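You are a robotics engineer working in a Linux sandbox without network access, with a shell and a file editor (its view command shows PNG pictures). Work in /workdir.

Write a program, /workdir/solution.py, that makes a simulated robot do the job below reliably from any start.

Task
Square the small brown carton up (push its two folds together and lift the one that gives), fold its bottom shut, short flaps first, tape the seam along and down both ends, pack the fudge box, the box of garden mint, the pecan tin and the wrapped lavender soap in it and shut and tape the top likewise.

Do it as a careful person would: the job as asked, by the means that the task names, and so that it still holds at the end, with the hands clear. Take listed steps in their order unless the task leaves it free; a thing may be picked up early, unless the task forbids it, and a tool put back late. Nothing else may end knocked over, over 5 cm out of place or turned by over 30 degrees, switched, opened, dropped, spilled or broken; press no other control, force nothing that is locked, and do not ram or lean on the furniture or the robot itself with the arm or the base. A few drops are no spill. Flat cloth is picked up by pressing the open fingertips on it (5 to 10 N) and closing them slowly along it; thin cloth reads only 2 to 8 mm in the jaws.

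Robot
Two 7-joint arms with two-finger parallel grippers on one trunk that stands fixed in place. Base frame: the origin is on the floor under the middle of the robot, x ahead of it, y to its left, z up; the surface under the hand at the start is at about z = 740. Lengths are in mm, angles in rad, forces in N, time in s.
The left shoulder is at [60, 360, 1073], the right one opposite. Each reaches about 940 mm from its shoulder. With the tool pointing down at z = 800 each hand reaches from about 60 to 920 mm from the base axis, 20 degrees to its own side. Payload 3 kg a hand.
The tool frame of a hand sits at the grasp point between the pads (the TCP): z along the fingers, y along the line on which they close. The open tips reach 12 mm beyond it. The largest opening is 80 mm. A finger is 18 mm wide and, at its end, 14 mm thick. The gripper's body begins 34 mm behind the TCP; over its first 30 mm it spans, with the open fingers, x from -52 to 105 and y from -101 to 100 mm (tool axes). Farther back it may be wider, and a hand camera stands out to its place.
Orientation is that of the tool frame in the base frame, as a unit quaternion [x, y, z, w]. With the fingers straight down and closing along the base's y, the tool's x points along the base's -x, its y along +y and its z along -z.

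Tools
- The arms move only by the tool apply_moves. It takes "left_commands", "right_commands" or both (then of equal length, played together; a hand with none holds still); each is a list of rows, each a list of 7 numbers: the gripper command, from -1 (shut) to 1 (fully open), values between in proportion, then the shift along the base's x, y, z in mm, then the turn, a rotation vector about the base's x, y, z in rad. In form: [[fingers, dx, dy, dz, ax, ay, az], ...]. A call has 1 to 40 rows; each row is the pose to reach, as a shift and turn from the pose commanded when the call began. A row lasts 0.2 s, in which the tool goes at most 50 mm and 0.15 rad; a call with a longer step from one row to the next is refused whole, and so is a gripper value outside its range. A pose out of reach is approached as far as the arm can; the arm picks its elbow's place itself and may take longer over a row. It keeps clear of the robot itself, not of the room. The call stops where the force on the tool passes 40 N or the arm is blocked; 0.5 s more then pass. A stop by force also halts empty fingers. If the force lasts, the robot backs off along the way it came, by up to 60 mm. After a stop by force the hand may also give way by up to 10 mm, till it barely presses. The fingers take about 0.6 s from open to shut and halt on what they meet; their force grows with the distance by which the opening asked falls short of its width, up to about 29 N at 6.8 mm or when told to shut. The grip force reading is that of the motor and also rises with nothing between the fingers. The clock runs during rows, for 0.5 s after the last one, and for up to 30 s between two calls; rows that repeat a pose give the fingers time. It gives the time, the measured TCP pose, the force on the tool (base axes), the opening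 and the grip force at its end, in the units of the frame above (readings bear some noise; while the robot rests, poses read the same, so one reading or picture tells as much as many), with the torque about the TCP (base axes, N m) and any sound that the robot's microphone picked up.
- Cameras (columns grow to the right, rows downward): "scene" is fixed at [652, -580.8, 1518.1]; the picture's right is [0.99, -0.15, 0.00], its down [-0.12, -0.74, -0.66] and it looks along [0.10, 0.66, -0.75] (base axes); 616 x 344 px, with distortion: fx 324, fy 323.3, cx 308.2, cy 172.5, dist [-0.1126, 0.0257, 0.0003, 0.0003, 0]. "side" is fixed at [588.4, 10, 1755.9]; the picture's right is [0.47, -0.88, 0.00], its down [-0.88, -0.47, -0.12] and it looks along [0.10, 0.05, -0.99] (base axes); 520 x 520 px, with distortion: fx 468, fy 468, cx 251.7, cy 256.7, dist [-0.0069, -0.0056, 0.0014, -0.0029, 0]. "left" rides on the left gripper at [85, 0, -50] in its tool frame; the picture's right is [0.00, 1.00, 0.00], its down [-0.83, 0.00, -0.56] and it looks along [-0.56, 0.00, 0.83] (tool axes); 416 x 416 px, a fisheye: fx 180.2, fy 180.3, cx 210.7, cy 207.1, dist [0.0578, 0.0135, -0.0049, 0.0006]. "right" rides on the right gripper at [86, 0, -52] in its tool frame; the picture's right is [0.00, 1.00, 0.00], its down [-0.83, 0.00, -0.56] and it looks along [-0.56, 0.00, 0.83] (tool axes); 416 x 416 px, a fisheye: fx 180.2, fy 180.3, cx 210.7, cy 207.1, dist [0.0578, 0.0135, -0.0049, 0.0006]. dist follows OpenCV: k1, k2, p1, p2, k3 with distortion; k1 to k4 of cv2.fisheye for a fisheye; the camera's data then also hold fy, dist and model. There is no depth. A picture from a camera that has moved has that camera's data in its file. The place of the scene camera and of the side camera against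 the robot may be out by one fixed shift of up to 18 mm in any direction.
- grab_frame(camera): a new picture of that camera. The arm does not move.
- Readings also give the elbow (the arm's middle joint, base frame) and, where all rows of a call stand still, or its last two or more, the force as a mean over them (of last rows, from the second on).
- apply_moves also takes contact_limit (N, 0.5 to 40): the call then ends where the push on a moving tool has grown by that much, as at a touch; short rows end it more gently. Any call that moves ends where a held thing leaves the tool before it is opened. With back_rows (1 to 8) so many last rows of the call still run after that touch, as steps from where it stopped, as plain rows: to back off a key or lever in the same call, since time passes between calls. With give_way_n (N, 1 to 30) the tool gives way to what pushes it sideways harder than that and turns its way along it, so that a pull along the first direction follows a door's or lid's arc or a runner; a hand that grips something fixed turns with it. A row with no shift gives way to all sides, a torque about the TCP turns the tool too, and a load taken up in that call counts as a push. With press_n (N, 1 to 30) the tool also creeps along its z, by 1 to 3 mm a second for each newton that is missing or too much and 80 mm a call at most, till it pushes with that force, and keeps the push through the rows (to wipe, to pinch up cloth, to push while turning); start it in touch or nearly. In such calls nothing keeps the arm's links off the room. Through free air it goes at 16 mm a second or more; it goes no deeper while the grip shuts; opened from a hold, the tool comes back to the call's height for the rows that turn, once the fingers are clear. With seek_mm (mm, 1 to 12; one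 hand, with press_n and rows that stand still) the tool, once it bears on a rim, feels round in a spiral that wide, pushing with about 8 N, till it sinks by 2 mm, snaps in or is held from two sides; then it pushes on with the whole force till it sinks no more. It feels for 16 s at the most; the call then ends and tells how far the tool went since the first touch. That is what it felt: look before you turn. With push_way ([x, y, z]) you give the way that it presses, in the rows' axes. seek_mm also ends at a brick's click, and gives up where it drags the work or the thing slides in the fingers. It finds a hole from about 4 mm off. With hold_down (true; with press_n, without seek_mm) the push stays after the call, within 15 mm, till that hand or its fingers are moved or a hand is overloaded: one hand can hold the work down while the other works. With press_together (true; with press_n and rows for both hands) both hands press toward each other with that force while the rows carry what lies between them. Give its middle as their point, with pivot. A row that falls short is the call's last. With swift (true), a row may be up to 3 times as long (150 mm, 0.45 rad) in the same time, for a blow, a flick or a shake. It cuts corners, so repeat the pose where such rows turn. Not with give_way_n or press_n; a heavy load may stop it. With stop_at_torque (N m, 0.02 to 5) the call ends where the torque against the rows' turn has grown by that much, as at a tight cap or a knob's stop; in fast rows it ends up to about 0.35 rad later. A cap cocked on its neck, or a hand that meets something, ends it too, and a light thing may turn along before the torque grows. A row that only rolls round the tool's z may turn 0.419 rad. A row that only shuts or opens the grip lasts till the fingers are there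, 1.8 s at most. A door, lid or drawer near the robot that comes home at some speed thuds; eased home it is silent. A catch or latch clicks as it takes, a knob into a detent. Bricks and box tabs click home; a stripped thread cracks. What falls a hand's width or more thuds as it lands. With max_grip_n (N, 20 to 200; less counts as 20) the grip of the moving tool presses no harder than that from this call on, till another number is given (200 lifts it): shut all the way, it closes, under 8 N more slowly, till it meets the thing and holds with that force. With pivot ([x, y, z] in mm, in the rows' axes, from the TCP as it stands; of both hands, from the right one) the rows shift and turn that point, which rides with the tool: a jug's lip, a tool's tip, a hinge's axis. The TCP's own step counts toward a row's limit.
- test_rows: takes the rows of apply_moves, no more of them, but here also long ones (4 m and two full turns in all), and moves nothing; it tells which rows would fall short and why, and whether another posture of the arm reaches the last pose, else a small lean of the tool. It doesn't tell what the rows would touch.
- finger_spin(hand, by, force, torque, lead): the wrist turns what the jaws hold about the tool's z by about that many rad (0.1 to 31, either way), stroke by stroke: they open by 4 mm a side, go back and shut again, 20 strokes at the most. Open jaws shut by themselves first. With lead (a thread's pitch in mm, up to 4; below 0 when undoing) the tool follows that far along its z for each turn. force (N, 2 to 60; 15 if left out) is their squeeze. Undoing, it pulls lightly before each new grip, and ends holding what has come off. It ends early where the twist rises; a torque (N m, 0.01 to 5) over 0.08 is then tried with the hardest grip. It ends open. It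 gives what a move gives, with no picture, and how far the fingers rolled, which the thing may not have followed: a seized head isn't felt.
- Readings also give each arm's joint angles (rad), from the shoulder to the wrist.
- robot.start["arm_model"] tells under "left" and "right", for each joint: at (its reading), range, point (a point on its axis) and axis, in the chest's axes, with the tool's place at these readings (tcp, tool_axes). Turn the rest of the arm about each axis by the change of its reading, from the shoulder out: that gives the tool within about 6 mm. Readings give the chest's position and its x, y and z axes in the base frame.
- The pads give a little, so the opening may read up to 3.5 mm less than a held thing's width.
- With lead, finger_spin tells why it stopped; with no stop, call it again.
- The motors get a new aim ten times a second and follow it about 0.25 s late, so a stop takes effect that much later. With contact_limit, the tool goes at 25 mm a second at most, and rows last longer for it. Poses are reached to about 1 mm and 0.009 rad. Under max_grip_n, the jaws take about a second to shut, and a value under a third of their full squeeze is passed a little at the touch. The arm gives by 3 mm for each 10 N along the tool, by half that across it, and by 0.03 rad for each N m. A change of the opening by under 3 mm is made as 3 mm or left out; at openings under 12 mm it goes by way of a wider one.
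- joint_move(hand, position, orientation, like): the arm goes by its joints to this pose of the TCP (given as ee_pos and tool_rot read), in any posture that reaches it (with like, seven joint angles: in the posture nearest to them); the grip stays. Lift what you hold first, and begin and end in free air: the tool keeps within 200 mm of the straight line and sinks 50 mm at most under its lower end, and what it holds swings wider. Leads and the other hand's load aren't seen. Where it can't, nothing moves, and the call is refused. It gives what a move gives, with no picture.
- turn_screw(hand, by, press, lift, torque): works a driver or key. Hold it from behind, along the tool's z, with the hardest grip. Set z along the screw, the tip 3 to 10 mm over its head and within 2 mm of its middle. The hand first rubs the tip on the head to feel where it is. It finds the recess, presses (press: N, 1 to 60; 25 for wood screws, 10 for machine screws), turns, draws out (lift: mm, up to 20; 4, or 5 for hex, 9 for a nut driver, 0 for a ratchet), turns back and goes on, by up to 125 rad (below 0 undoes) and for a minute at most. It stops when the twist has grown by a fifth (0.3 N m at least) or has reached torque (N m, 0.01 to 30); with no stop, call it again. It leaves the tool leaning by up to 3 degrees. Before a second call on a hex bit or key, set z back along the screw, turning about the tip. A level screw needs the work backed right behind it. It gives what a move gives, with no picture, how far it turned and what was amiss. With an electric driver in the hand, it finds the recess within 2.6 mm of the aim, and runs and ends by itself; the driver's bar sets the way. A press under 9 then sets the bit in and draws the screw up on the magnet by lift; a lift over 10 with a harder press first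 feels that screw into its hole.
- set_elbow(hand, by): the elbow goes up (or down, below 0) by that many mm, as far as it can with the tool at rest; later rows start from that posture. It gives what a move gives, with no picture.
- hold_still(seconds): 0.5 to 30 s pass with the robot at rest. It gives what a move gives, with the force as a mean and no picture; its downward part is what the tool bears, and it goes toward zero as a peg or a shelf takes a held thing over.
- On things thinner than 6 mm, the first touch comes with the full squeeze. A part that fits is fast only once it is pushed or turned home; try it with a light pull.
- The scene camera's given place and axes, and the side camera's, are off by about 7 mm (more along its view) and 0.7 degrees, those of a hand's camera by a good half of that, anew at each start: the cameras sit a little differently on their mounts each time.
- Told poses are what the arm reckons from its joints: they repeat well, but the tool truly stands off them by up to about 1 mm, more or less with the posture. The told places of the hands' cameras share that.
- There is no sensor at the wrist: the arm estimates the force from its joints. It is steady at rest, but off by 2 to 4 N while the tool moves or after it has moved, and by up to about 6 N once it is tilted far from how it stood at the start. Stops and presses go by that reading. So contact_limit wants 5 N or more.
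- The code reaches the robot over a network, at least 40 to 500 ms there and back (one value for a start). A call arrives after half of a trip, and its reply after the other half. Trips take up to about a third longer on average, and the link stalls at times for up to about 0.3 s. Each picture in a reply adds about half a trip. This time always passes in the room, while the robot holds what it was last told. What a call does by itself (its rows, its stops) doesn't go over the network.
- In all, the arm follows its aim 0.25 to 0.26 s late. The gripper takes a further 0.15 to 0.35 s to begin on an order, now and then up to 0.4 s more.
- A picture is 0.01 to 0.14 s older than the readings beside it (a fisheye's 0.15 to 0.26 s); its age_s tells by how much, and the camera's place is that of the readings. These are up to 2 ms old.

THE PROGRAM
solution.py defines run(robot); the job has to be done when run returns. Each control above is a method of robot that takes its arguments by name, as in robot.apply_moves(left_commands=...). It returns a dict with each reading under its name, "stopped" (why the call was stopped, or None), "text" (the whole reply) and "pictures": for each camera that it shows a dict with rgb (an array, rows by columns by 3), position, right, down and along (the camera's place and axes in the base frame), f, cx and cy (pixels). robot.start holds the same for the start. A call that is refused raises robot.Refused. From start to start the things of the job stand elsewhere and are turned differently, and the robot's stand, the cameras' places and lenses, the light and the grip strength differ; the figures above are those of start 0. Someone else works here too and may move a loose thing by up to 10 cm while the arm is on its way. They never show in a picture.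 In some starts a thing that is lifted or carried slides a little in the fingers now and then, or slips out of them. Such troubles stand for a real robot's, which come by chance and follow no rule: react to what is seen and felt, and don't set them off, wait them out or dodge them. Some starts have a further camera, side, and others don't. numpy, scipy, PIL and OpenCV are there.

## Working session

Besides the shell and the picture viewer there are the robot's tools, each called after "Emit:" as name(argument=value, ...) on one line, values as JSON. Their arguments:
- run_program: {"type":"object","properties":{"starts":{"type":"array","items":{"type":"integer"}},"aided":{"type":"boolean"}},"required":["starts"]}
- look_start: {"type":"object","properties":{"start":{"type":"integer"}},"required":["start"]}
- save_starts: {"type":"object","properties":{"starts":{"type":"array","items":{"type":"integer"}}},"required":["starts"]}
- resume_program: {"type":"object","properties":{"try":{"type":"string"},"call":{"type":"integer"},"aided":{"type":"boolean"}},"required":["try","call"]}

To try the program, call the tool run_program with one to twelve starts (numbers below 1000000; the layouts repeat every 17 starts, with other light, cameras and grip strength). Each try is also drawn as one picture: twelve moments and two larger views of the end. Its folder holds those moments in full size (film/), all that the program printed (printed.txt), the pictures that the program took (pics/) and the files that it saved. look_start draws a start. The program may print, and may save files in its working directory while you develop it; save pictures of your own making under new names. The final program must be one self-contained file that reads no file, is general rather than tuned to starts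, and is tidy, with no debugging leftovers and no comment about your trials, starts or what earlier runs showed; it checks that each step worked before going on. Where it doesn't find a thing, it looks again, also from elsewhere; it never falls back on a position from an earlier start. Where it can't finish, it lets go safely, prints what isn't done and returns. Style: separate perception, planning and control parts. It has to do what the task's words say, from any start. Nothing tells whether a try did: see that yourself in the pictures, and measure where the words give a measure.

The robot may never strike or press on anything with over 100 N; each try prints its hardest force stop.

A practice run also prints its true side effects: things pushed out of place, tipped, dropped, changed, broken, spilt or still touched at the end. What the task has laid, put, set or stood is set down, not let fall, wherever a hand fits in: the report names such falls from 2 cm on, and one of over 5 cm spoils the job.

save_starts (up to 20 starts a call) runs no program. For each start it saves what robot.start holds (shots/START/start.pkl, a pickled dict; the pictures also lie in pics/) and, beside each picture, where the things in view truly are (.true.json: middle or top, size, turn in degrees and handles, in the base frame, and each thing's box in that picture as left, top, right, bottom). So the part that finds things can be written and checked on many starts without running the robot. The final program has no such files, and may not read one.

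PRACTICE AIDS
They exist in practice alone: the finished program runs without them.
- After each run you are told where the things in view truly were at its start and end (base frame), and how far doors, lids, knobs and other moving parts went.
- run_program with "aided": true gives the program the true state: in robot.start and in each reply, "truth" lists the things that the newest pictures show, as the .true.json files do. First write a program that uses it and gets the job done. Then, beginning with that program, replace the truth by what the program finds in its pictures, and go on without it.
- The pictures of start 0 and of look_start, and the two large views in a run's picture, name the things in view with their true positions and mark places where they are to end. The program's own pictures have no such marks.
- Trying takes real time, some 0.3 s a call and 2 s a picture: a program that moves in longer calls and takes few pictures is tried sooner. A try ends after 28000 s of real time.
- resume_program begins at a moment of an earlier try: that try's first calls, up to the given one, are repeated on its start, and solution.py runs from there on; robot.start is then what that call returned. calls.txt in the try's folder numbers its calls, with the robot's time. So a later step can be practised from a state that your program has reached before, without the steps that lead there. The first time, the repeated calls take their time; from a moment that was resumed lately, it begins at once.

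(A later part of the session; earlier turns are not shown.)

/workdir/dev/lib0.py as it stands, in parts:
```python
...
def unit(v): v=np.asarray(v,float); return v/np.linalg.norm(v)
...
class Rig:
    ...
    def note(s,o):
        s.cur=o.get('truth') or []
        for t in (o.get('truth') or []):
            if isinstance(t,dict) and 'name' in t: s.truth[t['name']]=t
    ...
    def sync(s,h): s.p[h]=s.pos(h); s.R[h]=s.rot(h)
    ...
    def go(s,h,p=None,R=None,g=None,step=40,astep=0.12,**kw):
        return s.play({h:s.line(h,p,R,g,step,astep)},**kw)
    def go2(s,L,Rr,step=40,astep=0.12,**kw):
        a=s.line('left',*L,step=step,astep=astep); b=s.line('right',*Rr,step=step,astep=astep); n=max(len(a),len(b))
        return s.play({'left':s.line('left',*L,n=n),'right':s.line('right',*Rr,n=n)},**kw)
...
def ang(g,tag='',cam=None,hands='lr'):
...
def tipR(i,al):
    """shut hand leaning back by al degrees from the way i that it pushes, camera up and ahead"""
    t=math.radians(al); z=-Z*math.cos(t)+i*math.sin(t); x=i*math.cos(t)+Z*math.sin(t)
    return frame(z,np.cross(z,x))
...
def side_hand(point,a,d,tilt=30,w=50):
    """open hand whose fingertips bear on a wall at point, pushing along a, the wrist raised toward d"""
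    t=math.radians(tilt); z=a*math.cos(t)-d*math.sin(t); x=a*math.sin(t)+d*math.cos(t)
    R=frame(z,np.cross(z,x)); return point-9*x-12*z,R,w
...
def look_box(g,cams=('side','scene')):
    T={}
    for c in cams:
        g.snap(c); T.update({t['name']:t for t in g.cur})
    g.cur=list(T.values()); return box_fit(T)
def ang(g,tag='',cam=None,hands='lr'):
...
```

Emit:
resume_program(try="019_start8", call=25, aided=true)

```text
start 8: the program ran to its end; ended at 101 s after 40 calls; force stops 0; side effects: none; picture: runs/027_start8/film.png
truly, at the start (base frame, mm): small brown carton middle [624.0, -102.0, 742.0], turned -88.0 degrees; fudge box middle [643.0, 136.0, 760.0], turned 53.0 degrees; small brown carton inside top [579.0, -103.0, 818.0], turned -88.0 degrees; box of garden mint middle [564.0, 197.0, 764.0], turned 53.0 degrees; pecan tin middle [702.0, 213.0, 763.0], turned 53.0 degrees; wrapped lavender soap middle [626.0, 271.0, 757.0], turned 53.0 degrees; small brown carton front bottom flap middle [535.0, -104.0, 742.0], turned to 0.0 degrees (shut 90.0, open 0.0); small brown carton left bottom flap middle [538.0, -74.0, 748.0], turned to 0.0 degrees (shut 90.0, open 0.0); small brown carton back bottom flap middle [539.0, -254.0, 751.0], turned to 0.0 degrees (shut 90.0, open 0.0); wooden gift tray middle [631.0, 202.0, 745.0], turned 53.0 degrees; small brown carton left wall middle [623.0, -71.0, 748.0], turned to 2.0 degrees (shut 90.0, open 0.0); small brown carton back wall middle [628.0, -251.0, 751.0], turned to 178.0 degrees (shut 90.0, open 0.0); small brown carton right bottom flap middle [543.0, -284.0, 744.0], turned to -0.0 degrees (shut 90.0, open 0.0); small brown carton right wall middle [628.0, -282.0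, 744.0], turned to 2.0 degrees (shut 90.0, open 0.0); small brown carton left top flap middle [708.0, -69.0, 748.0], turned to 0.0 degrees (shut 90.0, open 0.0); small brown carton front top flap middle [712.0, -99.0, 742.0], turned to 0.0 degrees (shut 90.0, open 0.0)
truly, at the end (base frame, mm): fudge box middle [643.0, 136.0, 760.0], turned 53.0 degrees; box of garden mint middle [564.0, 197.0, 764.0], turned 53.0 degrees; pecan tin middle [702.0, 213.0, 763.0], turned 53.0 degrees; wrapped lavender soap middle [626.0, 271.0, 757.0], turned 53.0 degrees; small brown carton left wall middle [628.0, -129.0, 817.0], turned to 75.6 degrees (shut 90.0, open 0.0); small brown carton right wall middle [635.0, -343.0, 816.0], turned to 75.6 degrees (shut 90.0, open 0.0); small brown carton back wall middle [632.0, -254.0, 891.0], turned to 104.4 degrees (shut 90.0, open 0.0); small brown carton left top flap middle [713.0, -126.0, 817.0], turned to 0.0 degrees (shut 90.0, open 0.0); small brown carton left bottom flap middle [543.0, -132.0, 817.0], turned to 0.0 degrees (shut 90.0, open 0.0); small brown carton right top flap middle [720.0, -340.0, 816.0], turned to -0.0 degrees (shut 90.0, open 0.0); small brown carton right bottom flap middle [550.0, -345.0, 816.0], turned to -0.0 degrees (shut 90.0, open 0.0); small brown carton back top flap middle [721.0, -252.0, 891.0], turned to 0.0 degrees (shut 90.0, open 0.0); small brown carton back bottom flap middle [543.0, -257.0, 891.0], turned to 0.0 degrees (shut 90.0, open 0.0); blue tape gun middle [676.0, -484.0, 769.0], turned -6.0 degrees; small brown carton front top flap middle [719.0, -214.0, 742.0], turned to 0.1 degrees (shut 90.0, open 0.0); small brown carton front bottom flap middle [542.0, -220.0, 742.0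], turned to 0.0 degrees (shut 90.0, open 0.0)
truly, parts that move: small brown carton front bottom flap turns from 90 (shut) to 0 (open) degrees: 0 at the start, 0 to 0 on the way, 0 at the end; small brown carton left bottom flap turns from 90 (shut) to 0 (open) degrees: 0 at the start, 0 to 0 on the way, 0 at the end; small brown carton back bottom flap turns from 90 (shut) to 0 (open) degrees: 0 at the start, 0 to 0 on the way, 0 at the end; small brown carton left wall turns from 90 (shut) to 0 (open) degrees: 2 at the start, 2 to 85.2 on the way, 75.6 at the end; small brown carton back wall turns from 90 (shut) to 0 (open) degrees: 178 at the start, 94.8 to 178 on the way, 104.4 at the end; small brown carton right bottom flap turns from 90 (shut) to 0 (open) degrees: -0 at the start, -0 to -0 on the way, -0 at the end; small brown carton right wall turns from 90 (shut) to 0 (open) degrees: 2 at the start, 2 to 85.2 on the way, 75.6 at the end; small brown carton left top flap turns from 90 (shut) to 0 (open) degrees: 0 at the start, 0 to 0 on the way, 0 at the end
20 58 0
[hold] W85.0 B 0,0,?,0 T 0,0,0,0 c[632,-246,819] u-88/-0 v0 |r [636,-374,872] F[3,-6,2]
[v+15] W84.8 B 0,0,?,0 T 0,0,0,0 c[632,-246,819] u-88/0 v0 |r [650,-373,872] F[0,-6,2]
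[z+15] W84.8 B 0,0,?,0 T 0,0,0,0 c[632,-245,820] u-88/1 v0 |r [651,-373,887] F[3,-6,1]
20 5 0
[hold] W84.6 B 0,0,?,0 T 0,0,0,0 c[632,-246,819] u-88/0 v0 |r [636,-369,819] F[3,-7,2]
[v+15] W84.6 B 0,0,?,0 T 0,0,0,0 c[632,-246,819] u-88/0 v0 |r [651,-369,820] F[1,-7,2]
[z+15] W84.6 B 0,0,?,0 T 0,0,0,0 c[632,-244,820] u-88/0 v0 |r [651,-369,834] F[3,-7,2]
20 58 30
[hold] W84.1 B 0,0,?,0 T 0,0,0,0 c[632,-246,819] u-88/0 v-0 |r [666,-374,872] F[2,-7,1]
[v+15] W83.9 B 0,0,?,0 T 0,0,0,0 c[632,-246,819] u-88/0 v0 |r [681,-373,872] F[1,-7,1]
[z+15] W83.9 B 0,0,?,0 T 0,0,0,0 c[632,-245,820] u-88/1 v0 |r [680,-373,888] F[2,-6,1]
50 58 0
[hold] W83.9 B 0,0,0,0 T 0,0,0,0 c[632,-245,818] u-88/0 v-0 |r [636,-375,880] F[2,-6,1]
[v+15] W79.8 B 0,0,0,0 T 0,0,0,0 c[633,-246,825] u-88/4 v0 |r [651,-373,880] F[2,-4,0]
[z+15] W78.1 B 0,0,0,0 T 0,0,0,0 c[633,-241,824] u-88/3 v-0 |r [652,-373,894] F[2,-4,0]
```

```bash
cd /workdir; cat > dev/e7.py <<'E'
def run(robot):
    g=Rig(robot); half=108.5
    c,Q,th=look_box(g); u=Q[:,0]; u[2]=0; a=unit(u); v=np.cross(Z,a)
    R=tipR(-a,20); top=c+Z*(78.3+14.4)
    g.go('right',top+Z*60,R,0); g.go('right',top+Z*3); g.go('right',top-Z*1.5,step=2); ang(g,'top',hands='r')
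    g.go('right',top-Z*1.5+v*15,step=5); ang(g,'v+15',hands='r'); g.go('right',top-Z*1.5,step=5); ang(g,'v0',hands='r'); g.go('right',top+Z*60)
    c,Q,th=look_box(g); off=Z*30+a*30/math.tan(math.radians(th))
    def hands(c,gap): return [side_hand(c+(off+s*a*(half+gap)),-s*a,Z,20,0) for s in (-1,1)]
    g.go2(*hands(c+Z*90,30)); g.go2(*hands(c,10)); g.go2(*hands(c,0),step=3); ang(g,'hold')
    def tog(c,n): 
        P=hands(c,0); g.go2(*P,step=n,press_n=6,press_together=True,pivot=list(c-g.p['right'])); g.sync('left'); g.sync('right'); print(g.last['text'][-300:] if g.last['stopped'] else '')
    rows=[[-1,0,0,0,0,0,0]]*5
    g.last=robot.apply_moves(left_commands=rows,right_commands=rows,press_n=6,press_together=True); g.note(g.last); ang(g,'tog')
    rows=[[-1,3*k,0,0,0,0,0] for k in range(1,6)]
    g.last=robot.apply_moves(left_commands=rows,right_commands=rows,press_n=6,press_together=True); g.note(g.last); ang(g,'tog v')
    rows=[[-1,0,0,4*k,0,0,0] for k in range(1,6)]
    g.last=robot.apply_moves(left_commands=rows,right_commands=rows,press_n=6,press_together=True); g.note(g.last); ang(g,'tog z')
    print([l for l in g.last['text'].split('\n') if not l.startswith(('time_s','left_','right_','chest','left joints','right joints','truth','stops so far'))])
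E
cat dev/lib0.py dev/e7.py > solution.py
```

```text
(no output)
```

Emit:
resume_program(try="019_start8", call=25, aided=true)

```text
start 8: the program ran to its end; ended at 73 s after 16 calls; force stops 0; side effects: cp carton right is still touched; cp carton back is still touched; cp carton left is still touched; picture: runs/028_start8/film.png
truly, at the start (base frame, mm): small brown carton middle [624.0, -102.0, 742.0], turned -88.0 degrees; fudge box middle [643.0, 136.0, 760.0], turned 53.0 degrees; small brown carton inside top [579.0, -103.0, 818.0], turned -88.0 degrees; box of garden mint middle [564.0, 197.0, 764.0], turned 53.0 degrees; pecan tin middle [702.0, 213.0, 763.0], turned 53.0 degrees; wrapped lavender soap middle [626.0, 271.0, 757.0], turned 53.0 degrees; small brown carton front bottom flap middle [535.0, -104.0, 742.0], turned to 0.0 degrees (shut 90.0, open 0.0); small brown carton left bottom flap middle [538.0, -74.0, 748.0], turned to 0.0 degrees (shut 90.0, open 0.0); small brown carton back bottom flap middle [539.0, -254.0, 751.0], turned to 0.0 degrees (shut 90.0, open 0.0); wooden gift tray middle [631.0, 202.0, 745.0], turned 53.0 degrees; small brown carton left wall middle [623.0, -71.0, 748.0], turned to 2.0 degrees (shut 90.0, open 0.0); small brown carton back wall middle [628.0, -251.0, 751.0], turned to 178.0 degrees (shut 90.0, open 0.0); small brown carton right bottom flap middle [543.0, -284.0, 744.0], turned to -0.0 degrees (shut 90.0, open 0.0); small brown carton right wall middle [628.0, -282.0, 744.0], turned to 2.0 degrees (shut 90.0, open 0.0); small brown carton left top flap middle [708.0, -69.0, 748.0], turned to 0.0 degrees (shut 90.0, open 0.0); small brown carton front top flap middle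 [712.0, -99.0, 742.0], turned to 0.0 degrees (shut 90.0, open 0.0)
truly, at the end (base frame, mm): small brown carton middle [633.0, -223.0, 783.0], turned -88.0 degrees; fudge box middle [643.0, 136.0, 760.0], turned 53.0 degrees; small brown carton inside top [588.0, -194.0, 854.0], turned -88.0 degrees; box of garden mint middle [564.0, 197.0, 764.0], turned 53.0 degrees; pecan tin middle [702.0, 213.0, 763.0], turned 53.0 degrees; wrapped lavender soap middle [626.0, 271.0, 757.0], turned 53.0 degrees; small brown carton right wall middle [637.0, -344.0, 898.0], turned to 48.2 degrees (shut 90.0, open 0.0); small brown carton left wall middle [631.0, -147.0, 815.0], turned to 48.2 degrees (shut 90.0, open 0.0); small brown carton right top flap middle [722.0, -341.0, 897.0], turned to -0.0 degrees (shut 90.0, open 0.0); small brown carton left top flap middle [716.0, -145.0, 815.0], turned to 0.0 degrees (shut 90.0, open 0.0); small brown carton right bottom flap middle [552.0, -346.0, 897.0], turned to -0.0 degrees (shut 90.0, open 0.0); small brown carton back wall middle [635.0, -268.0, 929.0], turned to 131.8 degrees (shut 90.0, open 0.0); small brown carton left bottom flap middle [546.0, -150.0, 815.0], turned to 0.0 degrees (shut 90.0, open 0.0); small brown carton back top flap middle [723.0, -265.0, 929.0], turned to 0.0 degrees (shut 90.0, open 0.0); small brown carton front top flap middle [722.0, -220.0, 784.0], turned to 1.2 degrees (shut 90.0, open 0.0); small brown carton back bottom flap middle [546.0, -271.0, 929.0], turned to 0.0 degrees (shut 90.0, open 0.0)
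truly, parts that move: small brown carton front bottom flap turns from 90 (shut) to 0 (open) degrees: 0 at the start, 0 to 0.5 on the way, 0.5 at the end; small brown carton left bottom flap turns from 90 (shut) to 0 (open) degrees: 0 at the start, 0 to 0 on the way, 0 at the end; small brown carton back bottom flap turns from 90 (shut) to 0 (open) degrees: 0 at the start, 0 to 0 on the way, 0 at the end; small brown carton left wall turns from 90 (shut) to 0 (open) degrees: 2 at the start, 2 to 85.2 on the way, 48.2 at the end; small brown carton back wall turns from 90 (shut) to 0 (open) degrees: 178 at the start, 94.8 to 178 on the way, 131.8 at the end; small brown carton right bottom flap turns from 90 (shut) to 0 (open) degrees: -0 at the start, -0 to -0 on the way, -0 at the end; small brown carton right wall turns from 90 (shut) to 0 (open) degrees: 2 at the start, 2 to 85.2 on the way, 48.2 at the end; small brown carton left top flap turns from 90 (shut) to 0 (open) degrees: 0 at the start, 0 to 0 on the way, 0 at the end
[top] W85.2 B 0,0,0,0 T 0,0,0,0 c[632,-246,818] u-88/-0 v0 |r [632,-246,911] F[0,-1,3]
[v+15] W84.7 B 0,0,0,0 T 0,0,2,0 c[639,-246,820] u-88/-0 v-2 |r [647,-245,912] F[-2,0,6]
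[v0] W84.6 B 0,0,1,0 T 0,0,1,0 c[633,-246,819] u-88/0 v0 |r [632,-245,911] F[3,1,4]
[hold] W84.4 B 0,0,1,0 T 0,0,?,0 c[634,-246,819] u-88/-0 v0 |l [630,-126,844] F[0,-1,0] |r [638,-372,845] F[3,-4,2]
[tog] W68.0 B 0,0,?,0 T 0,0,1,0 c[634,-246,835] u-88/10 v-0 |l [630,-131,844] F[-1,-2,0] |r [637,-367,844] F[3,-3,1]
[tog v] W55.0 B 0,0,1,? T 0,0,1,0 c[634,-249,847] u-88/18 v-0 |l [646,-140,844] F[-1,-2,0] |r [652,-357,844] F[1,-4,2]
[tog z] W48.3 B 0,0,?,0 T 0,0,1,0 c[634,-246,856] u-88/23 v-0 |l [646,-148,865] F[0,-1,-1] |r [652,-350,864] F[2,-5,2]
[]
```

```bash
cd /workdir; ls dev runs; cat dev/lib0.py
```

```text
dev:
cam.py
e1.py
e2.py
e3.py
e4.py
e5.py
e6.py
e7.py
e8.py
lay.py
lib0.py
mont.py
t.py
up.py

runs:
002_start0
003_start0
004_start8
005_start8
006_start8
007_start8
008_start8
009_start8
010_start8
011_start8
012_start8
013_start8
014_start8
015_start8
016_start8
017_start8
018_start8
019_start8
020_start8
021_start8
022_start8
023_start8
024_start8
025_start8
026_start8
027_start8
028_start8
import math, time, json, pickle
import numpy as np, cv2
from scipy.spatial.transform import Rotation as Rot, Slerp
np.set_printoptions(precision=1, suppress=True, linewidth=160)
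def V(*a): return np.array(a, float)
def unit(v): v=np.asarray(v,float); return v/np.linalg.norm(v)
def frame(z, y):
    """tool rotation matrix from finger direction z and closing line y"""
    z=unit(z); y=np.asarray(y,float); y=unit(y-z*(y@z)); return np.column_stack([np.cross(y,z),y,z])
def rz(deg): return Rot.from_euler('z',deg,degrees=True).as_matrix()
def rax(ax,deg): return Rot.from_rotvec(unit(ax)*math.radians(deg)).as_matrix()
DOWN=frame((0,0,-1),(0,1,0))
HANDS=('left','right'); DBG=0
class Rig:
    def __init__(s, robot):
        s.r=robot; s.last=robot.start; s.n=0
        s.p={h:np.array(s.last[h+'_ee_pos'],float) for h in HANDS}
        s.R={h:Rot.from_quat(s.last[h+'_tool_rot']).as_matrix() for h in HANDS}
        s.g={h:(s.last[h+'_gripper_width'] if s.last[h+'_grip_force']<8 else 0) for h in HANDS}
        s.truth={}
        s.note(s.last)
    def note(s,o):
        s.cur=o.get('truth') or []
        for t in (o.get('truth') or []):
            if isinstance(t,dict) and 'name' in t: s.truth[t['name']]=t
    def pos(s,h): return np.array(s.last[h+'_ee_pos'],float)
    def rot(s,h): return Rot.from_quat(s.last[h+'_tool_rot']).as_matrix()
    def force(s,h): return np.array(s.last[h+'_ft_force'],float)
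    def sync(s,h): s.p[h]=s.pos(h); s.R[h]=s.rot(h)
    def play(s, paths, **kw):
        """paths: hand -> list of (p,R,g)"""
        n=max(len(v) for v in paths.values())
        for i in range(0,n,40):
            args={}
            for h,v in paths.items():
                v=v+[v[-1]]*(n-len(v))
                args[h+'_commands']=[[float(np.clip(g/40-1,-1,1))]+[float(a) for a in p-s.p[h]]+[float(a) for a in Rot.from_matrix(R@s.R[h].T).as_rotvec()] for p,R,g in v[i:i+40]]
                s._end=getattr(s,'_end',{}); s._end[h]=v[i:i+40][-1]
            o=s.r.apply_moves(**args,**kw); s.last=o; s.note(o)
            for h in paths:
                s.p[h],s.R[h],s.g[h]=s._end[h]
            extra=[l for l in o['text'].split('\n') if not l.startswith(('time_s','left_','right_','chest','left joints','right joints','truth','stops so far'))]
            if extra and not o['stopped'] and 0: print('   >>',' / '.join(extra)[:400])
            for h in paths:
                if np.linalg.norm(s.pos(h)-s.p[h])>5+0.7*np.linalg.norm(s.force(h)) and not o['stopped']: print('   SHORT',h,s.pos(h)-s.p[h]); s.sync(h)
            if o['stopped']:
                (None if 'contact_limit' in kw else print('   STOP',o['stopped'][:100]))
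                for h in paths: s.sync(h)
                return False
        return True
    def line(s,h,p=None,R=None,g=None,step=40,astep=0.12,frm=None,n=None):
        p0,R0,g0=frm if frm else (s.p[h],s.R[h],s.g[h])
        p=p0 if p is None else np.asarray(p,float); R=R0 if R is None else R; g=g0 if g is None else g
        rv=Rot.from_matrix(R@R0.T).as_rotvec()
        if n is None: n=max(1,math.ceil(np.linalg.norm(p-p0)/step),math.ceil(np.linalg.norm(rv)/astep))
        return [(p0+(p-p0)*k/n,Rot.from_rotvec(rv*k/n).as_matrix()@R0,g) for k in range(1,n+1)]
    def via(s,h,pts,step=40,astep=0.12):
        out=[];frm=None
        for q in pts:
            q=tuple(q)+(None,)*(3-len(q))
            out+=s.line(h,*q,step=step,astep=astep,frm=frm); frm=out[-1]
        return out
    def go(s,h,p=None,R=None,g=None,step=40,astep=0.12,**kw):
        return s.play({h:s.line(h,p,R,g,step,astep)},**kw)
    def go2(s,L,Rr,step=40,astep=0.12,**kw):
        a=s.line('left',*L,step=step,astep=astep); b=s.line('right',*Rr,step=step,astep=astep); n=max(len(a),len(b))
        return s.play({'left':s.line('left',*L,n=n),'right':s.line('right',*Rr,n=n)},**kw)
    def snap(s,cam,name=None):
        o=s.r.grab_frame(camera=cam); s.note(o)
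        return o['pictures'][cam]
    def show(s,tag=''):
        o=s.last
        print(tag,'t=%.1f'%o['time_s'],*[f"| {h[0]} p={s.pos(h)} e={s.pos(h)-s.p[h]} F={s.force(h)} w={o[h+'_gripper_width']} gf={o[h+'_grip_force']}" for h in HANDS])

def view(cam,target,right=(0,1,0)):
    a=unit(target-cam); y=np.array(right,float); y=unit(y-a*(a@y)); d=np.cross(a,y)
    R=frame(0.83*a-0.56*d,y)
    return cam-R@V(86,0,-52),R

def ang(g,tag='',cam=None,hands='lr'):
    if cam: g.snap(cam)
    T=g.truth; cur={t['name'] for t in g.cur}
    def a(n):
        n='small brown carton '+n
        return ('%.1f' if 'left wall' in n else '%.0f')%(T[n]['now']+0.001) if n in cur else '?'
    w=[a(n+' wall') for n in ('left','right','back')]
    s='W '+','.join(w)+' B '+','.join(a(n+' bottom flap') for n in ('left','right','front','back'))+' T '+','.join(a(n+' top flap') for n in ('left','right','front','back'))
    c=T.get('small brown carton inside'); c2=T.get('small brown carton') if 'small brown carton' in cur else None
    hs=''.join(f" |{h[0]} {np.round(g.pos(h)).astype(int).tolist()} F{np.round(g.force(h)).astype(int).tolist()} w{g.last[h+'_gripper_width']:.0f}" for h in HANDS if h[0] in hands)
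    print('[%s]'%tag,s,'in',[int(x) for x in c['top']],int(c['yaw']),('t%d'%c2['tilt']) if c2 else '',hs.replace(', ',','))
Z=V(0,0,1)
def gun(g,tag='',cam=None):
    if cam: g.snap(cam)
    t=[t for t in g.cur if t['name']=='blue tape gun']
    R=g.rot('right'); p=g.pos('right')
    if not t: print(tag,'gun unseen F',g.force('right')); return
    t=t[0]
    print(tag,'gun c',R.T@(V(*t['centre'])-p),'h',R.T@(V(*t['handles'][0])-p),'yaw',t['yaw'],'tilt',t['tilt'],t['foot_top_z'],'F',g.force('right'),'T',g.last['right_torque'],'w',g.last['right_gripper_width'])
GRIP=V(-33,-17,-2); ROLLER=V(139,-48,0)
def gun_ori(heading,psi): return rz(heading)@rax((0,1,0),psi)@rax((1,0,0),90)
def gun_pose(roller,G): return roller+G@(GRIP-ROLLER),G@DOWN,0
def gun_low(G):
    """height of the gun's origin when its nose rests on z=0"""
    n=G.T@Z
    return -min((ROLLER+V(0,0,z))@n-r*np.hypot(n[0],n[1]) for z,r in ((-29,10),(-25,12)))
def take_gun(g):
    t=g.truth['blue tape gun']; G0=rz(t['yaw']); C=V(*t['centre'])
    p=C+G0@GRIP
    g.go('right',p+V(0,0,70),G0@DOWN,44); g.go('right',p,step=20); g.go('right',g=0); gun(g,'shut')
    G1=gun_ori(t['yaw'],50); rv=Rot.from_matrix(G1@G0.T).as_rotvec()
    nose=C+G0@(ROLLER+V(0,0,-29)); path=[]
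    for k in range(1,21):
        G=Rot.from_rotvec(rv*k/20).as_matrix()@G0
        o=nose-G@(ROLLER+V(0,0,-29)); o[2]=740+gun_low(G)+max(0,k-13)*8
        path.append((o+G@GRIP,G@DOWN,0))
    g.play({'right':path[:13]}); gun(g,'half'); g.play({'right':path[13:]}); gun(g,'up')
def sq_frames(g):
    c=g.truth['small brown carton inside']; yaw=c['yaw']
    u=rz(yaw)@V(1,0,0); v=rz(yaw)@V(0,1,0)
    return V(c['top'][0],c['top'][1],740)+45*v,u,v
def tipR(i,al):
    """shut hand leaning back by al degrees from the way i that it pushes, camera up and ahead"""
    t=math.radians(al); z=-Z*math.cos(t)+i*math.sin(t); x=i*math.cos(t)+Z*math.sin(t)
    return frame(z,np.cross(z,x))
def tip(p,i,al):
    R=tipR(i,al); return p-9*R[:,0]-12*R[:,2],R,0
def sq_stage(O,u,th,shift):
    t=math.radians(th); A=O+u*(-105+shift)+Z*3.5
    e=u*math.cos(t)+Z*math.sin(t); n=-u*math.sin(t)+Z*math.cos(t)
    C=A+210*u+150*e
    return A,C,e,n
def sq_left(O,u,th,k):
    t=math.radians(th); A,C,e,n=sq_stage(O,u,th,150*(1-math.cos(t))); al=float(np.clip(th-18,0,52))
    hh=1.5+18*math.sin(math.radians(al))
    return tip(A+u*(k-3.5*math.sin(t)+(max(0,hh-5)/math.tan(t)))+Z*(hh-3.5),u,al)
def sq_right(O,u,th,k):
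    t=math.radians(th); A,C,e,n=sq_stage(O,u,th,150*(1-math.cos(t)))
    return tip(C+u*(3.5*math.sin(t)-k)-Z*7.2,-u,-4)
def claw(u,top,be=15,w=70):
    """open hand over a corner: the outer pad at the corner's u, the inner fingertip at its height"""
    t=math.radians(be); z=-Z*math.cos(t)-u*math.sin(t); R=frame(z,-u)
    return top-u*w/math.cos(t)-w/2*R[:,1]-12*z,R,w
def pass1(g,O,u,v):
    g.go2(tip(O-125*u+120*Z,u,0),tip(O+275*u+120*Z,-u,-4)); g.go2(tip(O-115*u+1.5*Z,u,0),tip(O+265*u+1.5*Z,-u,-4),step=20)
    g.go2(sq_left(O,u,2,14),sq_right(O,u,2,14),step=3); ang(g,2)
    K=lambda th: np.interp(th,[6,12,20,30,40,55],[14,11,6,3,2,1])
    for ths in (range(4,21,2),range(23,81,3)):
        g.play({'left':[sq_left(O,u,th,K(th)) for th in ths],'right':[sq_right(O,u,th,K(th)) for th in ths]}); ang(g,ths[-1])
    ths=range(76,19,-4)
    g.play({'left':[sq_left(O,u,th,-3) for th in ths],'right':[sq_right(O,u,th,-3) for th in ths]}); ang(g,'rest')
def pass2(g,O,u,v,top=140):
    def corner(th,shift=None):
        t=math.radians(th); A,C,e,n=sq_stage(O,u,th,150*(1-math.cos(t)) if shift is None else shift)
        return C+3.5*Z+u*3.5*math.sin(t)
    g.go('right',g.p['right']+u*8+Z*40); g.go('right',*claw(u,corner(25)+u*10+Z*30)); g.go('right',*claw(u,corner(25)+u*10+Z*3),step=15)
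    K=lambda th: np.interp(th,[20,40,55],[4,2,1])
    ths=range(25,89,3)
    g.play({'left':[sq_left(O,u,th,K(th)) for th in ths],'right':[claw(u,corner(th)-u*(K(th)+4*th/90)+Z*1) for th in ths]}); ang(g,ths[-1])
    g.play({'right':[(g.p['right'],g.R['right'],70)]*5},press_n=15,push_way=[0,0,-1],hold_down=True); ang(g,'press'); 
    g.go('left',g.p['left']-u*60+Z*150,step=20); ang(g,'alone')
    sh=150*(1-math.cos(math.radians(88)))
    dz=g.pos('right')[2]-claw(u,corner(88))[0][2]; print('dz',dz); g.sync('right')
    def at(th,up): return claw(u,corner(th,sh)+u*(-4+(18/math.tan(math.radians(180-th)) if th>90 else 0))+Z*up)
    for th in range(100,top+1,10):
        g.go('right',*at(th,dz-3*(th<120)),step=6); ang(g,th,hands='r')
    for th in (125,110,95,85):
        p,R,w=at(th,dz+6); g.go('right',p+u*5,step=6); ang(g,th,hands='r')
    g.go('right',g.p['right']+Z*60+u*10); ang(g,'free',hands='')
def side_hand(point,a,d,tilt=30,w=50):
    """open hand whose fingertips bear on a wall at point, pushing along a, the wrist raised toward d"""
    t=math.radians(tilt); z=a*math.cos(t)-d*math.sin(t); x=a*math.sin(t)+d*math.cos(t)
    R=frame(z,np.cross(z,x)); return point-9*x-12*z,R,w
def roll_box(g,c,a,half,off,deg,c_end,lift,sq=4):
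    """squeeze the box at centre c between the hands along a (left to right) and roll it by deg about a"""
    d=rax(a,-deg/2)@Z
    def hands(c,Q,gap): return [side_hand(c+Q@(off+s*a*(half+gap)),-s*Q@a,Q@d) for s in (-1,1)]
    I=np.eye(3)
    g.go2(*hands(c+Z*90,I,30)); g.go2(*hands(c,I,20)); g.go2(*hands(c,I,-sq),step=5); ang(g,'hold')
    way=[(c+Z*lift*k/3,I) for k in (1,2,3)]+[(c+Z*lift+(c_end+Z*25-c-Z*lift)*k/16,rax(a,deg*k/16)) for k in range(1,17)]
    P=[hands(cc,Q,-sq) for cc,Q in way]
    for i in range(0,len(P),4 if DBG else 99):
        Q=P[i:i+(4 if DBG else 99)]; g.play({'left':[p[0] for p in Q],'right':[p[1] for p in Q]}); ang(g,'roll %d'%i)
        if DBG: print('   err',*[(g.pos(h)-g.p[h],np.degrees(Rot.from_matrix(g.rot(h)@g.R[h].T).as_rotvec())) for h in HANDS])
    Q=rax(a,deg); g.go2(*hands(c_end+Z*1,Q,-sq),step=5); ang(g,'down'); g.go2(*hands(c_end+Z*1,Q,20),step=5); g.go2(*hands(c_end+Z*140,Q,60))
def park(g,y=0):
    g.go2((V(480,330,1100),DOWN,80),(V(480,-420,1100),DOWN,80))
def parts(g,end='bottom'):
    for n in ('left','right','front','back'):
        t=g.truth.get('small brown carton %s %s flap'%(n,end)); t and print('  ',n,t['pivot'],t['axis'],t['now'])
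def box_fit(T):
    """centre, axes (u,v,w) and wall angle from the true parts"""
    N='small brown carton'; th=90
    for n in ('left','right','back'):
        if N+' %s wall'%n in T: th=T[N+' %s wall'%n]['now']; th=180-th if n=='back' else th
    t=math.radians(th); e=V(math.cos(t),0,math.sin(t)); n=V(math.sin(t),0,-math.cos(t))
    mid={'front':-75*e-1.75*Z,'back':75*e+1.75*Z,'left':V(-105,0,0)-1.75*n,'right':V(105,0,0)+1.75*n}
    A=[];B=[]
    for s,m in mid.items():
        k=N if s=='front' else N+' %s wall'%s
        if k in T: A.append(m); B.append(T[k]['centre'])
        for end,sg in (('bottom',-1),('top',1)):
            k=N+' %s %s flap'%(s,end)
            if k in T: A.append(m+V(0,sg*(50.5 if s in('front','back') else 47),0)); B.append(T[k]['pivot'])
    A=np.array(A,float);B=np.array(B,float)
    if len(A)<3: return None
    Q=Rot.align_vectors(B-B.mean(0),A-A.mean(0))[0].as_matrix()
    return B.mean(0)-Q@A.mean(0),Q,th
def look_box(g,cams=('side','scene')):
    T={}
    for c in cams:
        g.snap(c); T.update({t['name']:t for t in g.cur})
    g.cur=list(T.values()); return box_fit(T)
def ang(g,tag='',cam=None,hands='lr'):
    if cam: look_box(g,(cam,) if isinstance(cam,str) else cam)
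    T={t['name']:t for t in g.cur}; b=box_fit(T)
    def a(n):
        n='small brown carton '+n
        return '%.0f'%(T[n]['now']+0.001) if n in T else '?'
    s='B '+','.join(a(n+' bottom flap') for n in ('left','right','front','back'))+' T '+','.join(a(n+' top flap') for n in ('left','right','front','back'))
    if b: s='W%.1f '%b[2]+s+' c%s u%.0f/%.0f v%.0f'%(np.round(b[0]).astype(int).tolist(),math.degrees(math.atan2(b[1][1,0],b[1][0,0])),math.degrees(math.asin(b[1][2,0])),math.degrees(math.asin(np.clip(b[1][2,1],-1,1))))
    hs=''.join(f" |{h[0]} {np.round(g.pos(h)).astype(int).tolist()} F{np.round(g.force(h)).astype(int).tolist()}" for h in HANDS if h[0] in hands)
    print('[%s]'%tag,(s+hs).replace(', ',','))
```

```bash
cd /workdir; cat dev/e5.py; echo ------; cat dev/e7.py; echo -----; cat dev/e3.py; cat shots/8/pics/000_scene.true.json | head -c 5000
```

```text
def run(robot):
    g=Rig(robot); O,u,v=sq_frames(g); g.go('left',V(600,100,900)); g.go('right',V(600,-400,900)); g.snap('side')
    pass1(g,O,u,v); pass2(g,O,u,v); g.snap('scene'); robot.hold_still(seconds=10); ang(g,'10s','side',hands='')
------
def run(robot):
    g=Rig(robot); half=108.5
    c,Q,th=look_box(g); u=Q[:,0]; u[2]=0; a=unit(u); v=np.cross(Z,a)
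    R=tipR(-a,20); top=c+Z*(78.3+14.4)
    g.go('right',top+Z*60,R,0); g.go('right',top+Z*3); g.go('right',top-Z*1.5,step=2); ang(g,'top',hands='r')
    g.go('right',top-Z*1.5+v*15,step=5); ang(g,'v+15',hands='r'); g.go('right',top-Z*1.5,step=5); ang(g,'v0',hands='r'); g.go('right',top+Z*60)
    c,Q,th=look_box(g); off=Z*30+a*30/math.tan(math.radians(th))
    def hands(c,gap): return [side_hand(c+(off+s*a*(half+gap)),-s*a,Z,20,0) for s in (-1,1)]
    g.go2(*hands(c+Z*90,30)); g.go2(*hands(c,10)); g.go2(*hands(c,0),step=3); ang(g,'hold')
    def tog(c,n): 
        P=hands(c,0); g.go2(*P,step=n,press_n=6,press_together=True,pivot=list(c-g.p['right'])); g.sync('left'); g.sync('right'); print(g.last['text'][-300:] if g.last['stopped'] else '')
    rows=[[-1,0,0,0,0,0,0]]*5
    g.last=robot.apply_moves(left_commands=rows,right_commands=rows,press_n=6,press_together=True); g.note(g.last); ang(g,'tog')
    rows=[[-1,3*k,0,0,0,0,0] for k in range(1,6)]
    g.last=robot.apply_moves(left_commands=rows,right_commands=rows,press_n=6,press_together=True); g.note(g.last); ang(g,'tog v')
    rows=[[-1,0,0,4*k,0,0,0] for k in range(1,6)]
    g.last=robot.apply_moves(left_commands=rows,right_commands=rows,press_n=6,press_together=True); g.note(g.last); ang(g,'tog z')
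    print([l for l in g.last['text'].split('\n') if not l.startswith(('time_s','left_','right_','chest','left joints','right joints','truth','stops so far'))])
-----
def run(robot):
    g=Rig(robot); g.g['right']=0
    g.go('left',V(670,100,900))
    p,R=view(V(700,60,850),V(640,-70,760),(1,0,0))
    g.go('left',V(680,60,880),frame(-Z,np.cross(-Z,V(0,1,0))))
    g.go('left',V(660,20,800),rax((1,0,0),-25)@frame(-Z,np.cross(-Z,V(0,1,0))))
    G=gun_ori(0,45)
    g.go('right',*gun_pose(V(690,-72,790),G)); gun(g,'over','left')
    for z in (768,763,760):
        g.go('right',*gun_pose(V(690,-72,z),G),step=10); gun(g,z)
    for x in (670,650,630,600,570):
        g.go('right',*gun_pose(V(x,-72,760),G),step=5); gun(g,x)
        if x in (650,570): g.snap('left')
    for z in (775,800):
        g.go('right',*gun_pose(V(570,-72,z),G),step=5); gun(g,z); g.snap('left')
    g.snap('side'); ang(g)
{"time_s": 0.0, "things": [{"name": "small brown carton", "centre": [624.0, -102.0, 742.0], "size": [210.0, 101.0, 4.0], "yaw": -88.0, "tilt": 0, "foot_top_z": [740.0, 743.0]}, {"name": "fudge box", "centre": [643.0, 136.0, 760.0], "size": [78.0, 50.0, 32.0], "yaw": 53.0, "tilt": 0, "foot_top_z": [744.0, 776.0], "box": [286, 144, 314, 169]}, {"name": "small brown carton inside", "top": [579.0, -103.0, 818.0], "size": [198.0, 138.0], "yaw": -88.0}, {"name": "box of garden mint", "centre": [564.0, 197.0, 764.0], "size": [72.0, 48.0, 40.0], "yaw": 53.0, "tilt": 0, "foot_top_z": [744.0, 784.0], "box": [266, 136, 287, 157]}, {"name": "pecan tin", "centre": [702.0, 213.0, 763.0], "size": [55.0, 55.0, 38.0], "yaw": 53.0, "tilt": 0, "foot_top_z": [744.0, 782.0], "box": [308, 132, 325, 150]}, {"name": "wrapped lavender soap", "centre": [626.0, 271.0, 757.0], "size": [50.0, 74.0, 26.0], "yaw": 53.0,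 "tilt": 0, "foot_top_z": [744.0, 770.0], "box": [283, 125, 305, 143]}, {"name": "small brown carton front bottom flap", "centre": [535.0, -104.0, 742.0], "handles": [[504.0, -71.0, 742.0]], "moves": "turns", "axis": [-0.03, 1.0, 0.0], "pivot": [573.0, -103.0, 742.0], "now": 0.0, "shut_open": [90.0, 0.0], "box": [248, 192, 278, 231]}, {"name": "small brown carton left bottom flap", "centre": [538.0, -74.0, 748.0], "handles": [[509.0, -98.0, 749.0]], "moves": "turns", "axis": [0.03, -1.0, 0.03], "pivot": [576.0, -73.0, 748.0], "now": 0.0, "shut_open": [90.0, 0.0], "box": [249, 190, 280, 230]}, {"name": "small brown carton back bottom flap", "centre": [539.0, -254.0, 751.0], "handles": [[510.0, -288.0, 751.0]], "moves": "turns", "axis": [0.03, -1.0, 0.0], "pivot": [577.0, -253.0, 751.0], "now": 0.0, "shut_open": [90.0, 0.0], "box": [243, 229, 282, 310]}, {"name": "wooden gift tray", "centre": [631.0, 202.0, 745.0], "size": [200.0, 210.0, 10.0], "yaw": 53.0, "tilt": 0, "foot_top_z": [740.0, 750.0], "box": [265, 125, 337, 175]}, {"name": "small brown carton left wall", "centre": [623.0, -71.0, 748.0], "moves": "turns", "axis": [-1.0, -0.03, 0.0], "pivot": [625.0, -146.0, 749.0], "now": 2.0, "shut_open": [90.0, 0.0], "box": [277, 187, 318, 227]}, {"name": "small brown carton back wall", "centre": [628.0, -251.0, 751.0], "moves": "turns", "axis": [-1.0, -0.03, 0.0], "pivot": [630.0, -356.0, 749.0], "now": 178.0, "shut_open": [90.0, 0.0], "box": [278, 225, 333, 308]}, {"name": "small brown carton right bottom flap", "centre": [543.0, -284.0, 744.0], "handles": [[513.0, -261.0, 744.0]], "moves": "turns", "axis": [-0.03, 1.0, -0.03], "pivot": [582.0, -283.0, 744.0], "now": -0.0, "shut_open": [90.0, 0.0], "box": [246, 306, 282, 311]}, {"name": "small brown carton right wall", "centre":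 [628.0, -282.0, 744.0], "moves": "turns", "axis": [-1.0, -0.03, 0.0], "pivot": [626.0, -206.0, 743.0], "now": 2.0, "shut_open": [90.0, 0.0], "box": [284, 304, 331, 309]}, {"name": "small brown carton left top flap", "centre": [708.0, -69.0, 748.0], "handles": [[737.0, -68.0, 748.0]], "moves": "turns", "axis": [-0.03, 1.0, -0.03], "pivot": [669.0, -70.0, 748.0], "now": 0.0, "shut_open": [90.0, 0.0], "box": [312, 186, 348, 225]}, {"name": "small brown carton front top flap", "centre": [712.0, -99.0, 742.0], "handles": [[742.0, -98.0, 742.0]], "moves": "turns", "axis": [0.03, -1.0, 0.0], "pivot": [674.0, -100.0, 742.0], "now": 0.0, "shut_open": [90.0, 0.0], "box": [320, 187, 349, 227]}]}
```

```bash
cd /workdir; ls runs/019_start8 runs/019_start8/pics runs/019_start8/film; cat runs/019_start8/printed.txt | head -50; cat runs/019_start8/calls.txt | tail -12 | cut -c1-200
```

```text
runs/019_start8:
calls.txt
film
film.png
pics
printed.txt
solution.py

runs/019_start8/film:
00_0s.png
01_7s.png
02_14s.png
03_22s.png
04_28s.png
05_33s.png
06_39s.png
07_45s.png
08_51s.png
09_53s.png
10_64s.png
11_64s.png

runs/019_start8/pics:
000_left.json
000_left.png
000_right.json
000_right.png
000_scene.json
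000_scene.png
000_side.json
000_side.png
003_side.json
003_side.png
034_scene.json
034_scene.png
037_side.json
037_side.png
[2] W 2.0,2,178 B 0,0,0,? T 0,0,?,0 in [581, -102, 818] -89 t0  |l [623,12,754] F[-4,29,8] w0 |r [632,-365,754] F[1,-29,-1] w0
[20] W 20.9,21,159 B 0,0,0,0 T 0,0,?,? in [581, -112, 818] -88 t0  |l [621,4,753] F[0,11,0] w0 |r [633,-364,801] F[-1,-10,-1] w0
[80] W 83.4,83,97 B 0,0,0,0 T 0,0,?,0 in [584, -230, 825] -88 t3  |l [624,-104,756] F[0,1,-2] w0 |r [634,-367,897] F[0,-2,-1] w0
[rest] W 23.8,24,156 B 0,0,?,0 T 0,0,?,0 in [580, -118, 818] -88 t0  |l [621,9,754] F[-1,2,1] w0 |r [633,-369,800] F[0,-1,0] w0
[88] W 90.8,91,89 B 0,0,0,0 T 0,0,?,0 in [586, -246, 825] -88 t4  |l [626,-120,756] F[0,6,-3] w0 |r [633,-323,902] F[1,-9,5] w73
[press] W 90.5,91,90 B 0,0,0,0 T 0,0,?,0 in [587, -246, 825] -88 t3  |l [627,-120,755] F[0,7,-4] w0 |r [633,-323,902] F[-3,-9,14] w73
[alone] W 86.9,87,93 B 0,0,0,0 T 0,0,?,0 in [586, -236, 818] -88 t0  |l [622,-64,906] F[0,-3,-1] w0 |r [633,-320,898] F[-1,-3,15] w70
dz -1.4410673897448305
[100] W 98.7,99,81 B 0,0,0,0 T 0,0,?,0 in [586, -236, 818] -88 t0  |r [632,-291,896] F[-3,0,22] w73
[110] W 109.9,110,70 B 0,0,0,0 T 0,0,?,0 in [586, -237, 818] -88 t0  |r [631,-266,889] F[1,4,20] w74
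[120] W 125.4,125,55 B 0,0,0,0 T 0,0,?,0 in [585, -248, 818] -88 t0  |r [629,-248,872] F[0,2,4] w71
[130] W 135.0,135,45 B 0,0,0,0 T 0,0,?,0 in [585, -248, 818] -88 t0  |r [628,-232,856] F[0,-2,2] w70
[140] W 135.0,135,45 B 0,0,0,0 T 0,0,?,0 in [588, -241, 818] -88 t0  |r [631,-225,855] F[-4,-12,36] w70
   STOP stopped in row 1 (right hand): the force on the tool passed its limit at 43 N (the readings are from
[125] W 135.0,135,45 B 0,0,?,0 T 0,0,0,0 in [588, -241, 818] -88 t0  |r [632,-226,856] F[-1,-1,4] w71
[110] W 107.7,108,72 B 0,0,0,0 T 0,0,?,0 in [587, -241, 818] -88 t0  |r [630,-275,894] F[0,0,-1] w70
[95] W 93.4,93,87 B 0,0,0,0 T 0,0,?,0 in [587, -241, 818] -88 t0  |r [631,-308,902] F[1,-1,0] w70
[85] W 85.3,85,95 B 0,0,0,0 T 0,0,?,0 in [587, -241, 818] -88 t0  |r [632,-333,902] F[0,-1,0] w70
[free] W 85.2,85,95 B 0,0,?,0 T 0,0,?,0 in [587, -241, 818] -88 t0 
[10s] W 85.2,85,95 B 0,0,?,0 T 0,0,?,0 in [587, -241, 818] -88 t0 
17 40.9 s apply_moves
18 42.3 s apply_moves
19 43.7 s apply_moves
20 45.1 s apply_moves
21 45.9 s apply_moves
22 48.7 s apply_moves
23 50.5 s apply_moves
24 52.1 s apply_moves
25 53.1 s apply_moves
26 53.2 s grab_frame
27 63.9 s hold_still
28 64.0 s grab_frame
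```

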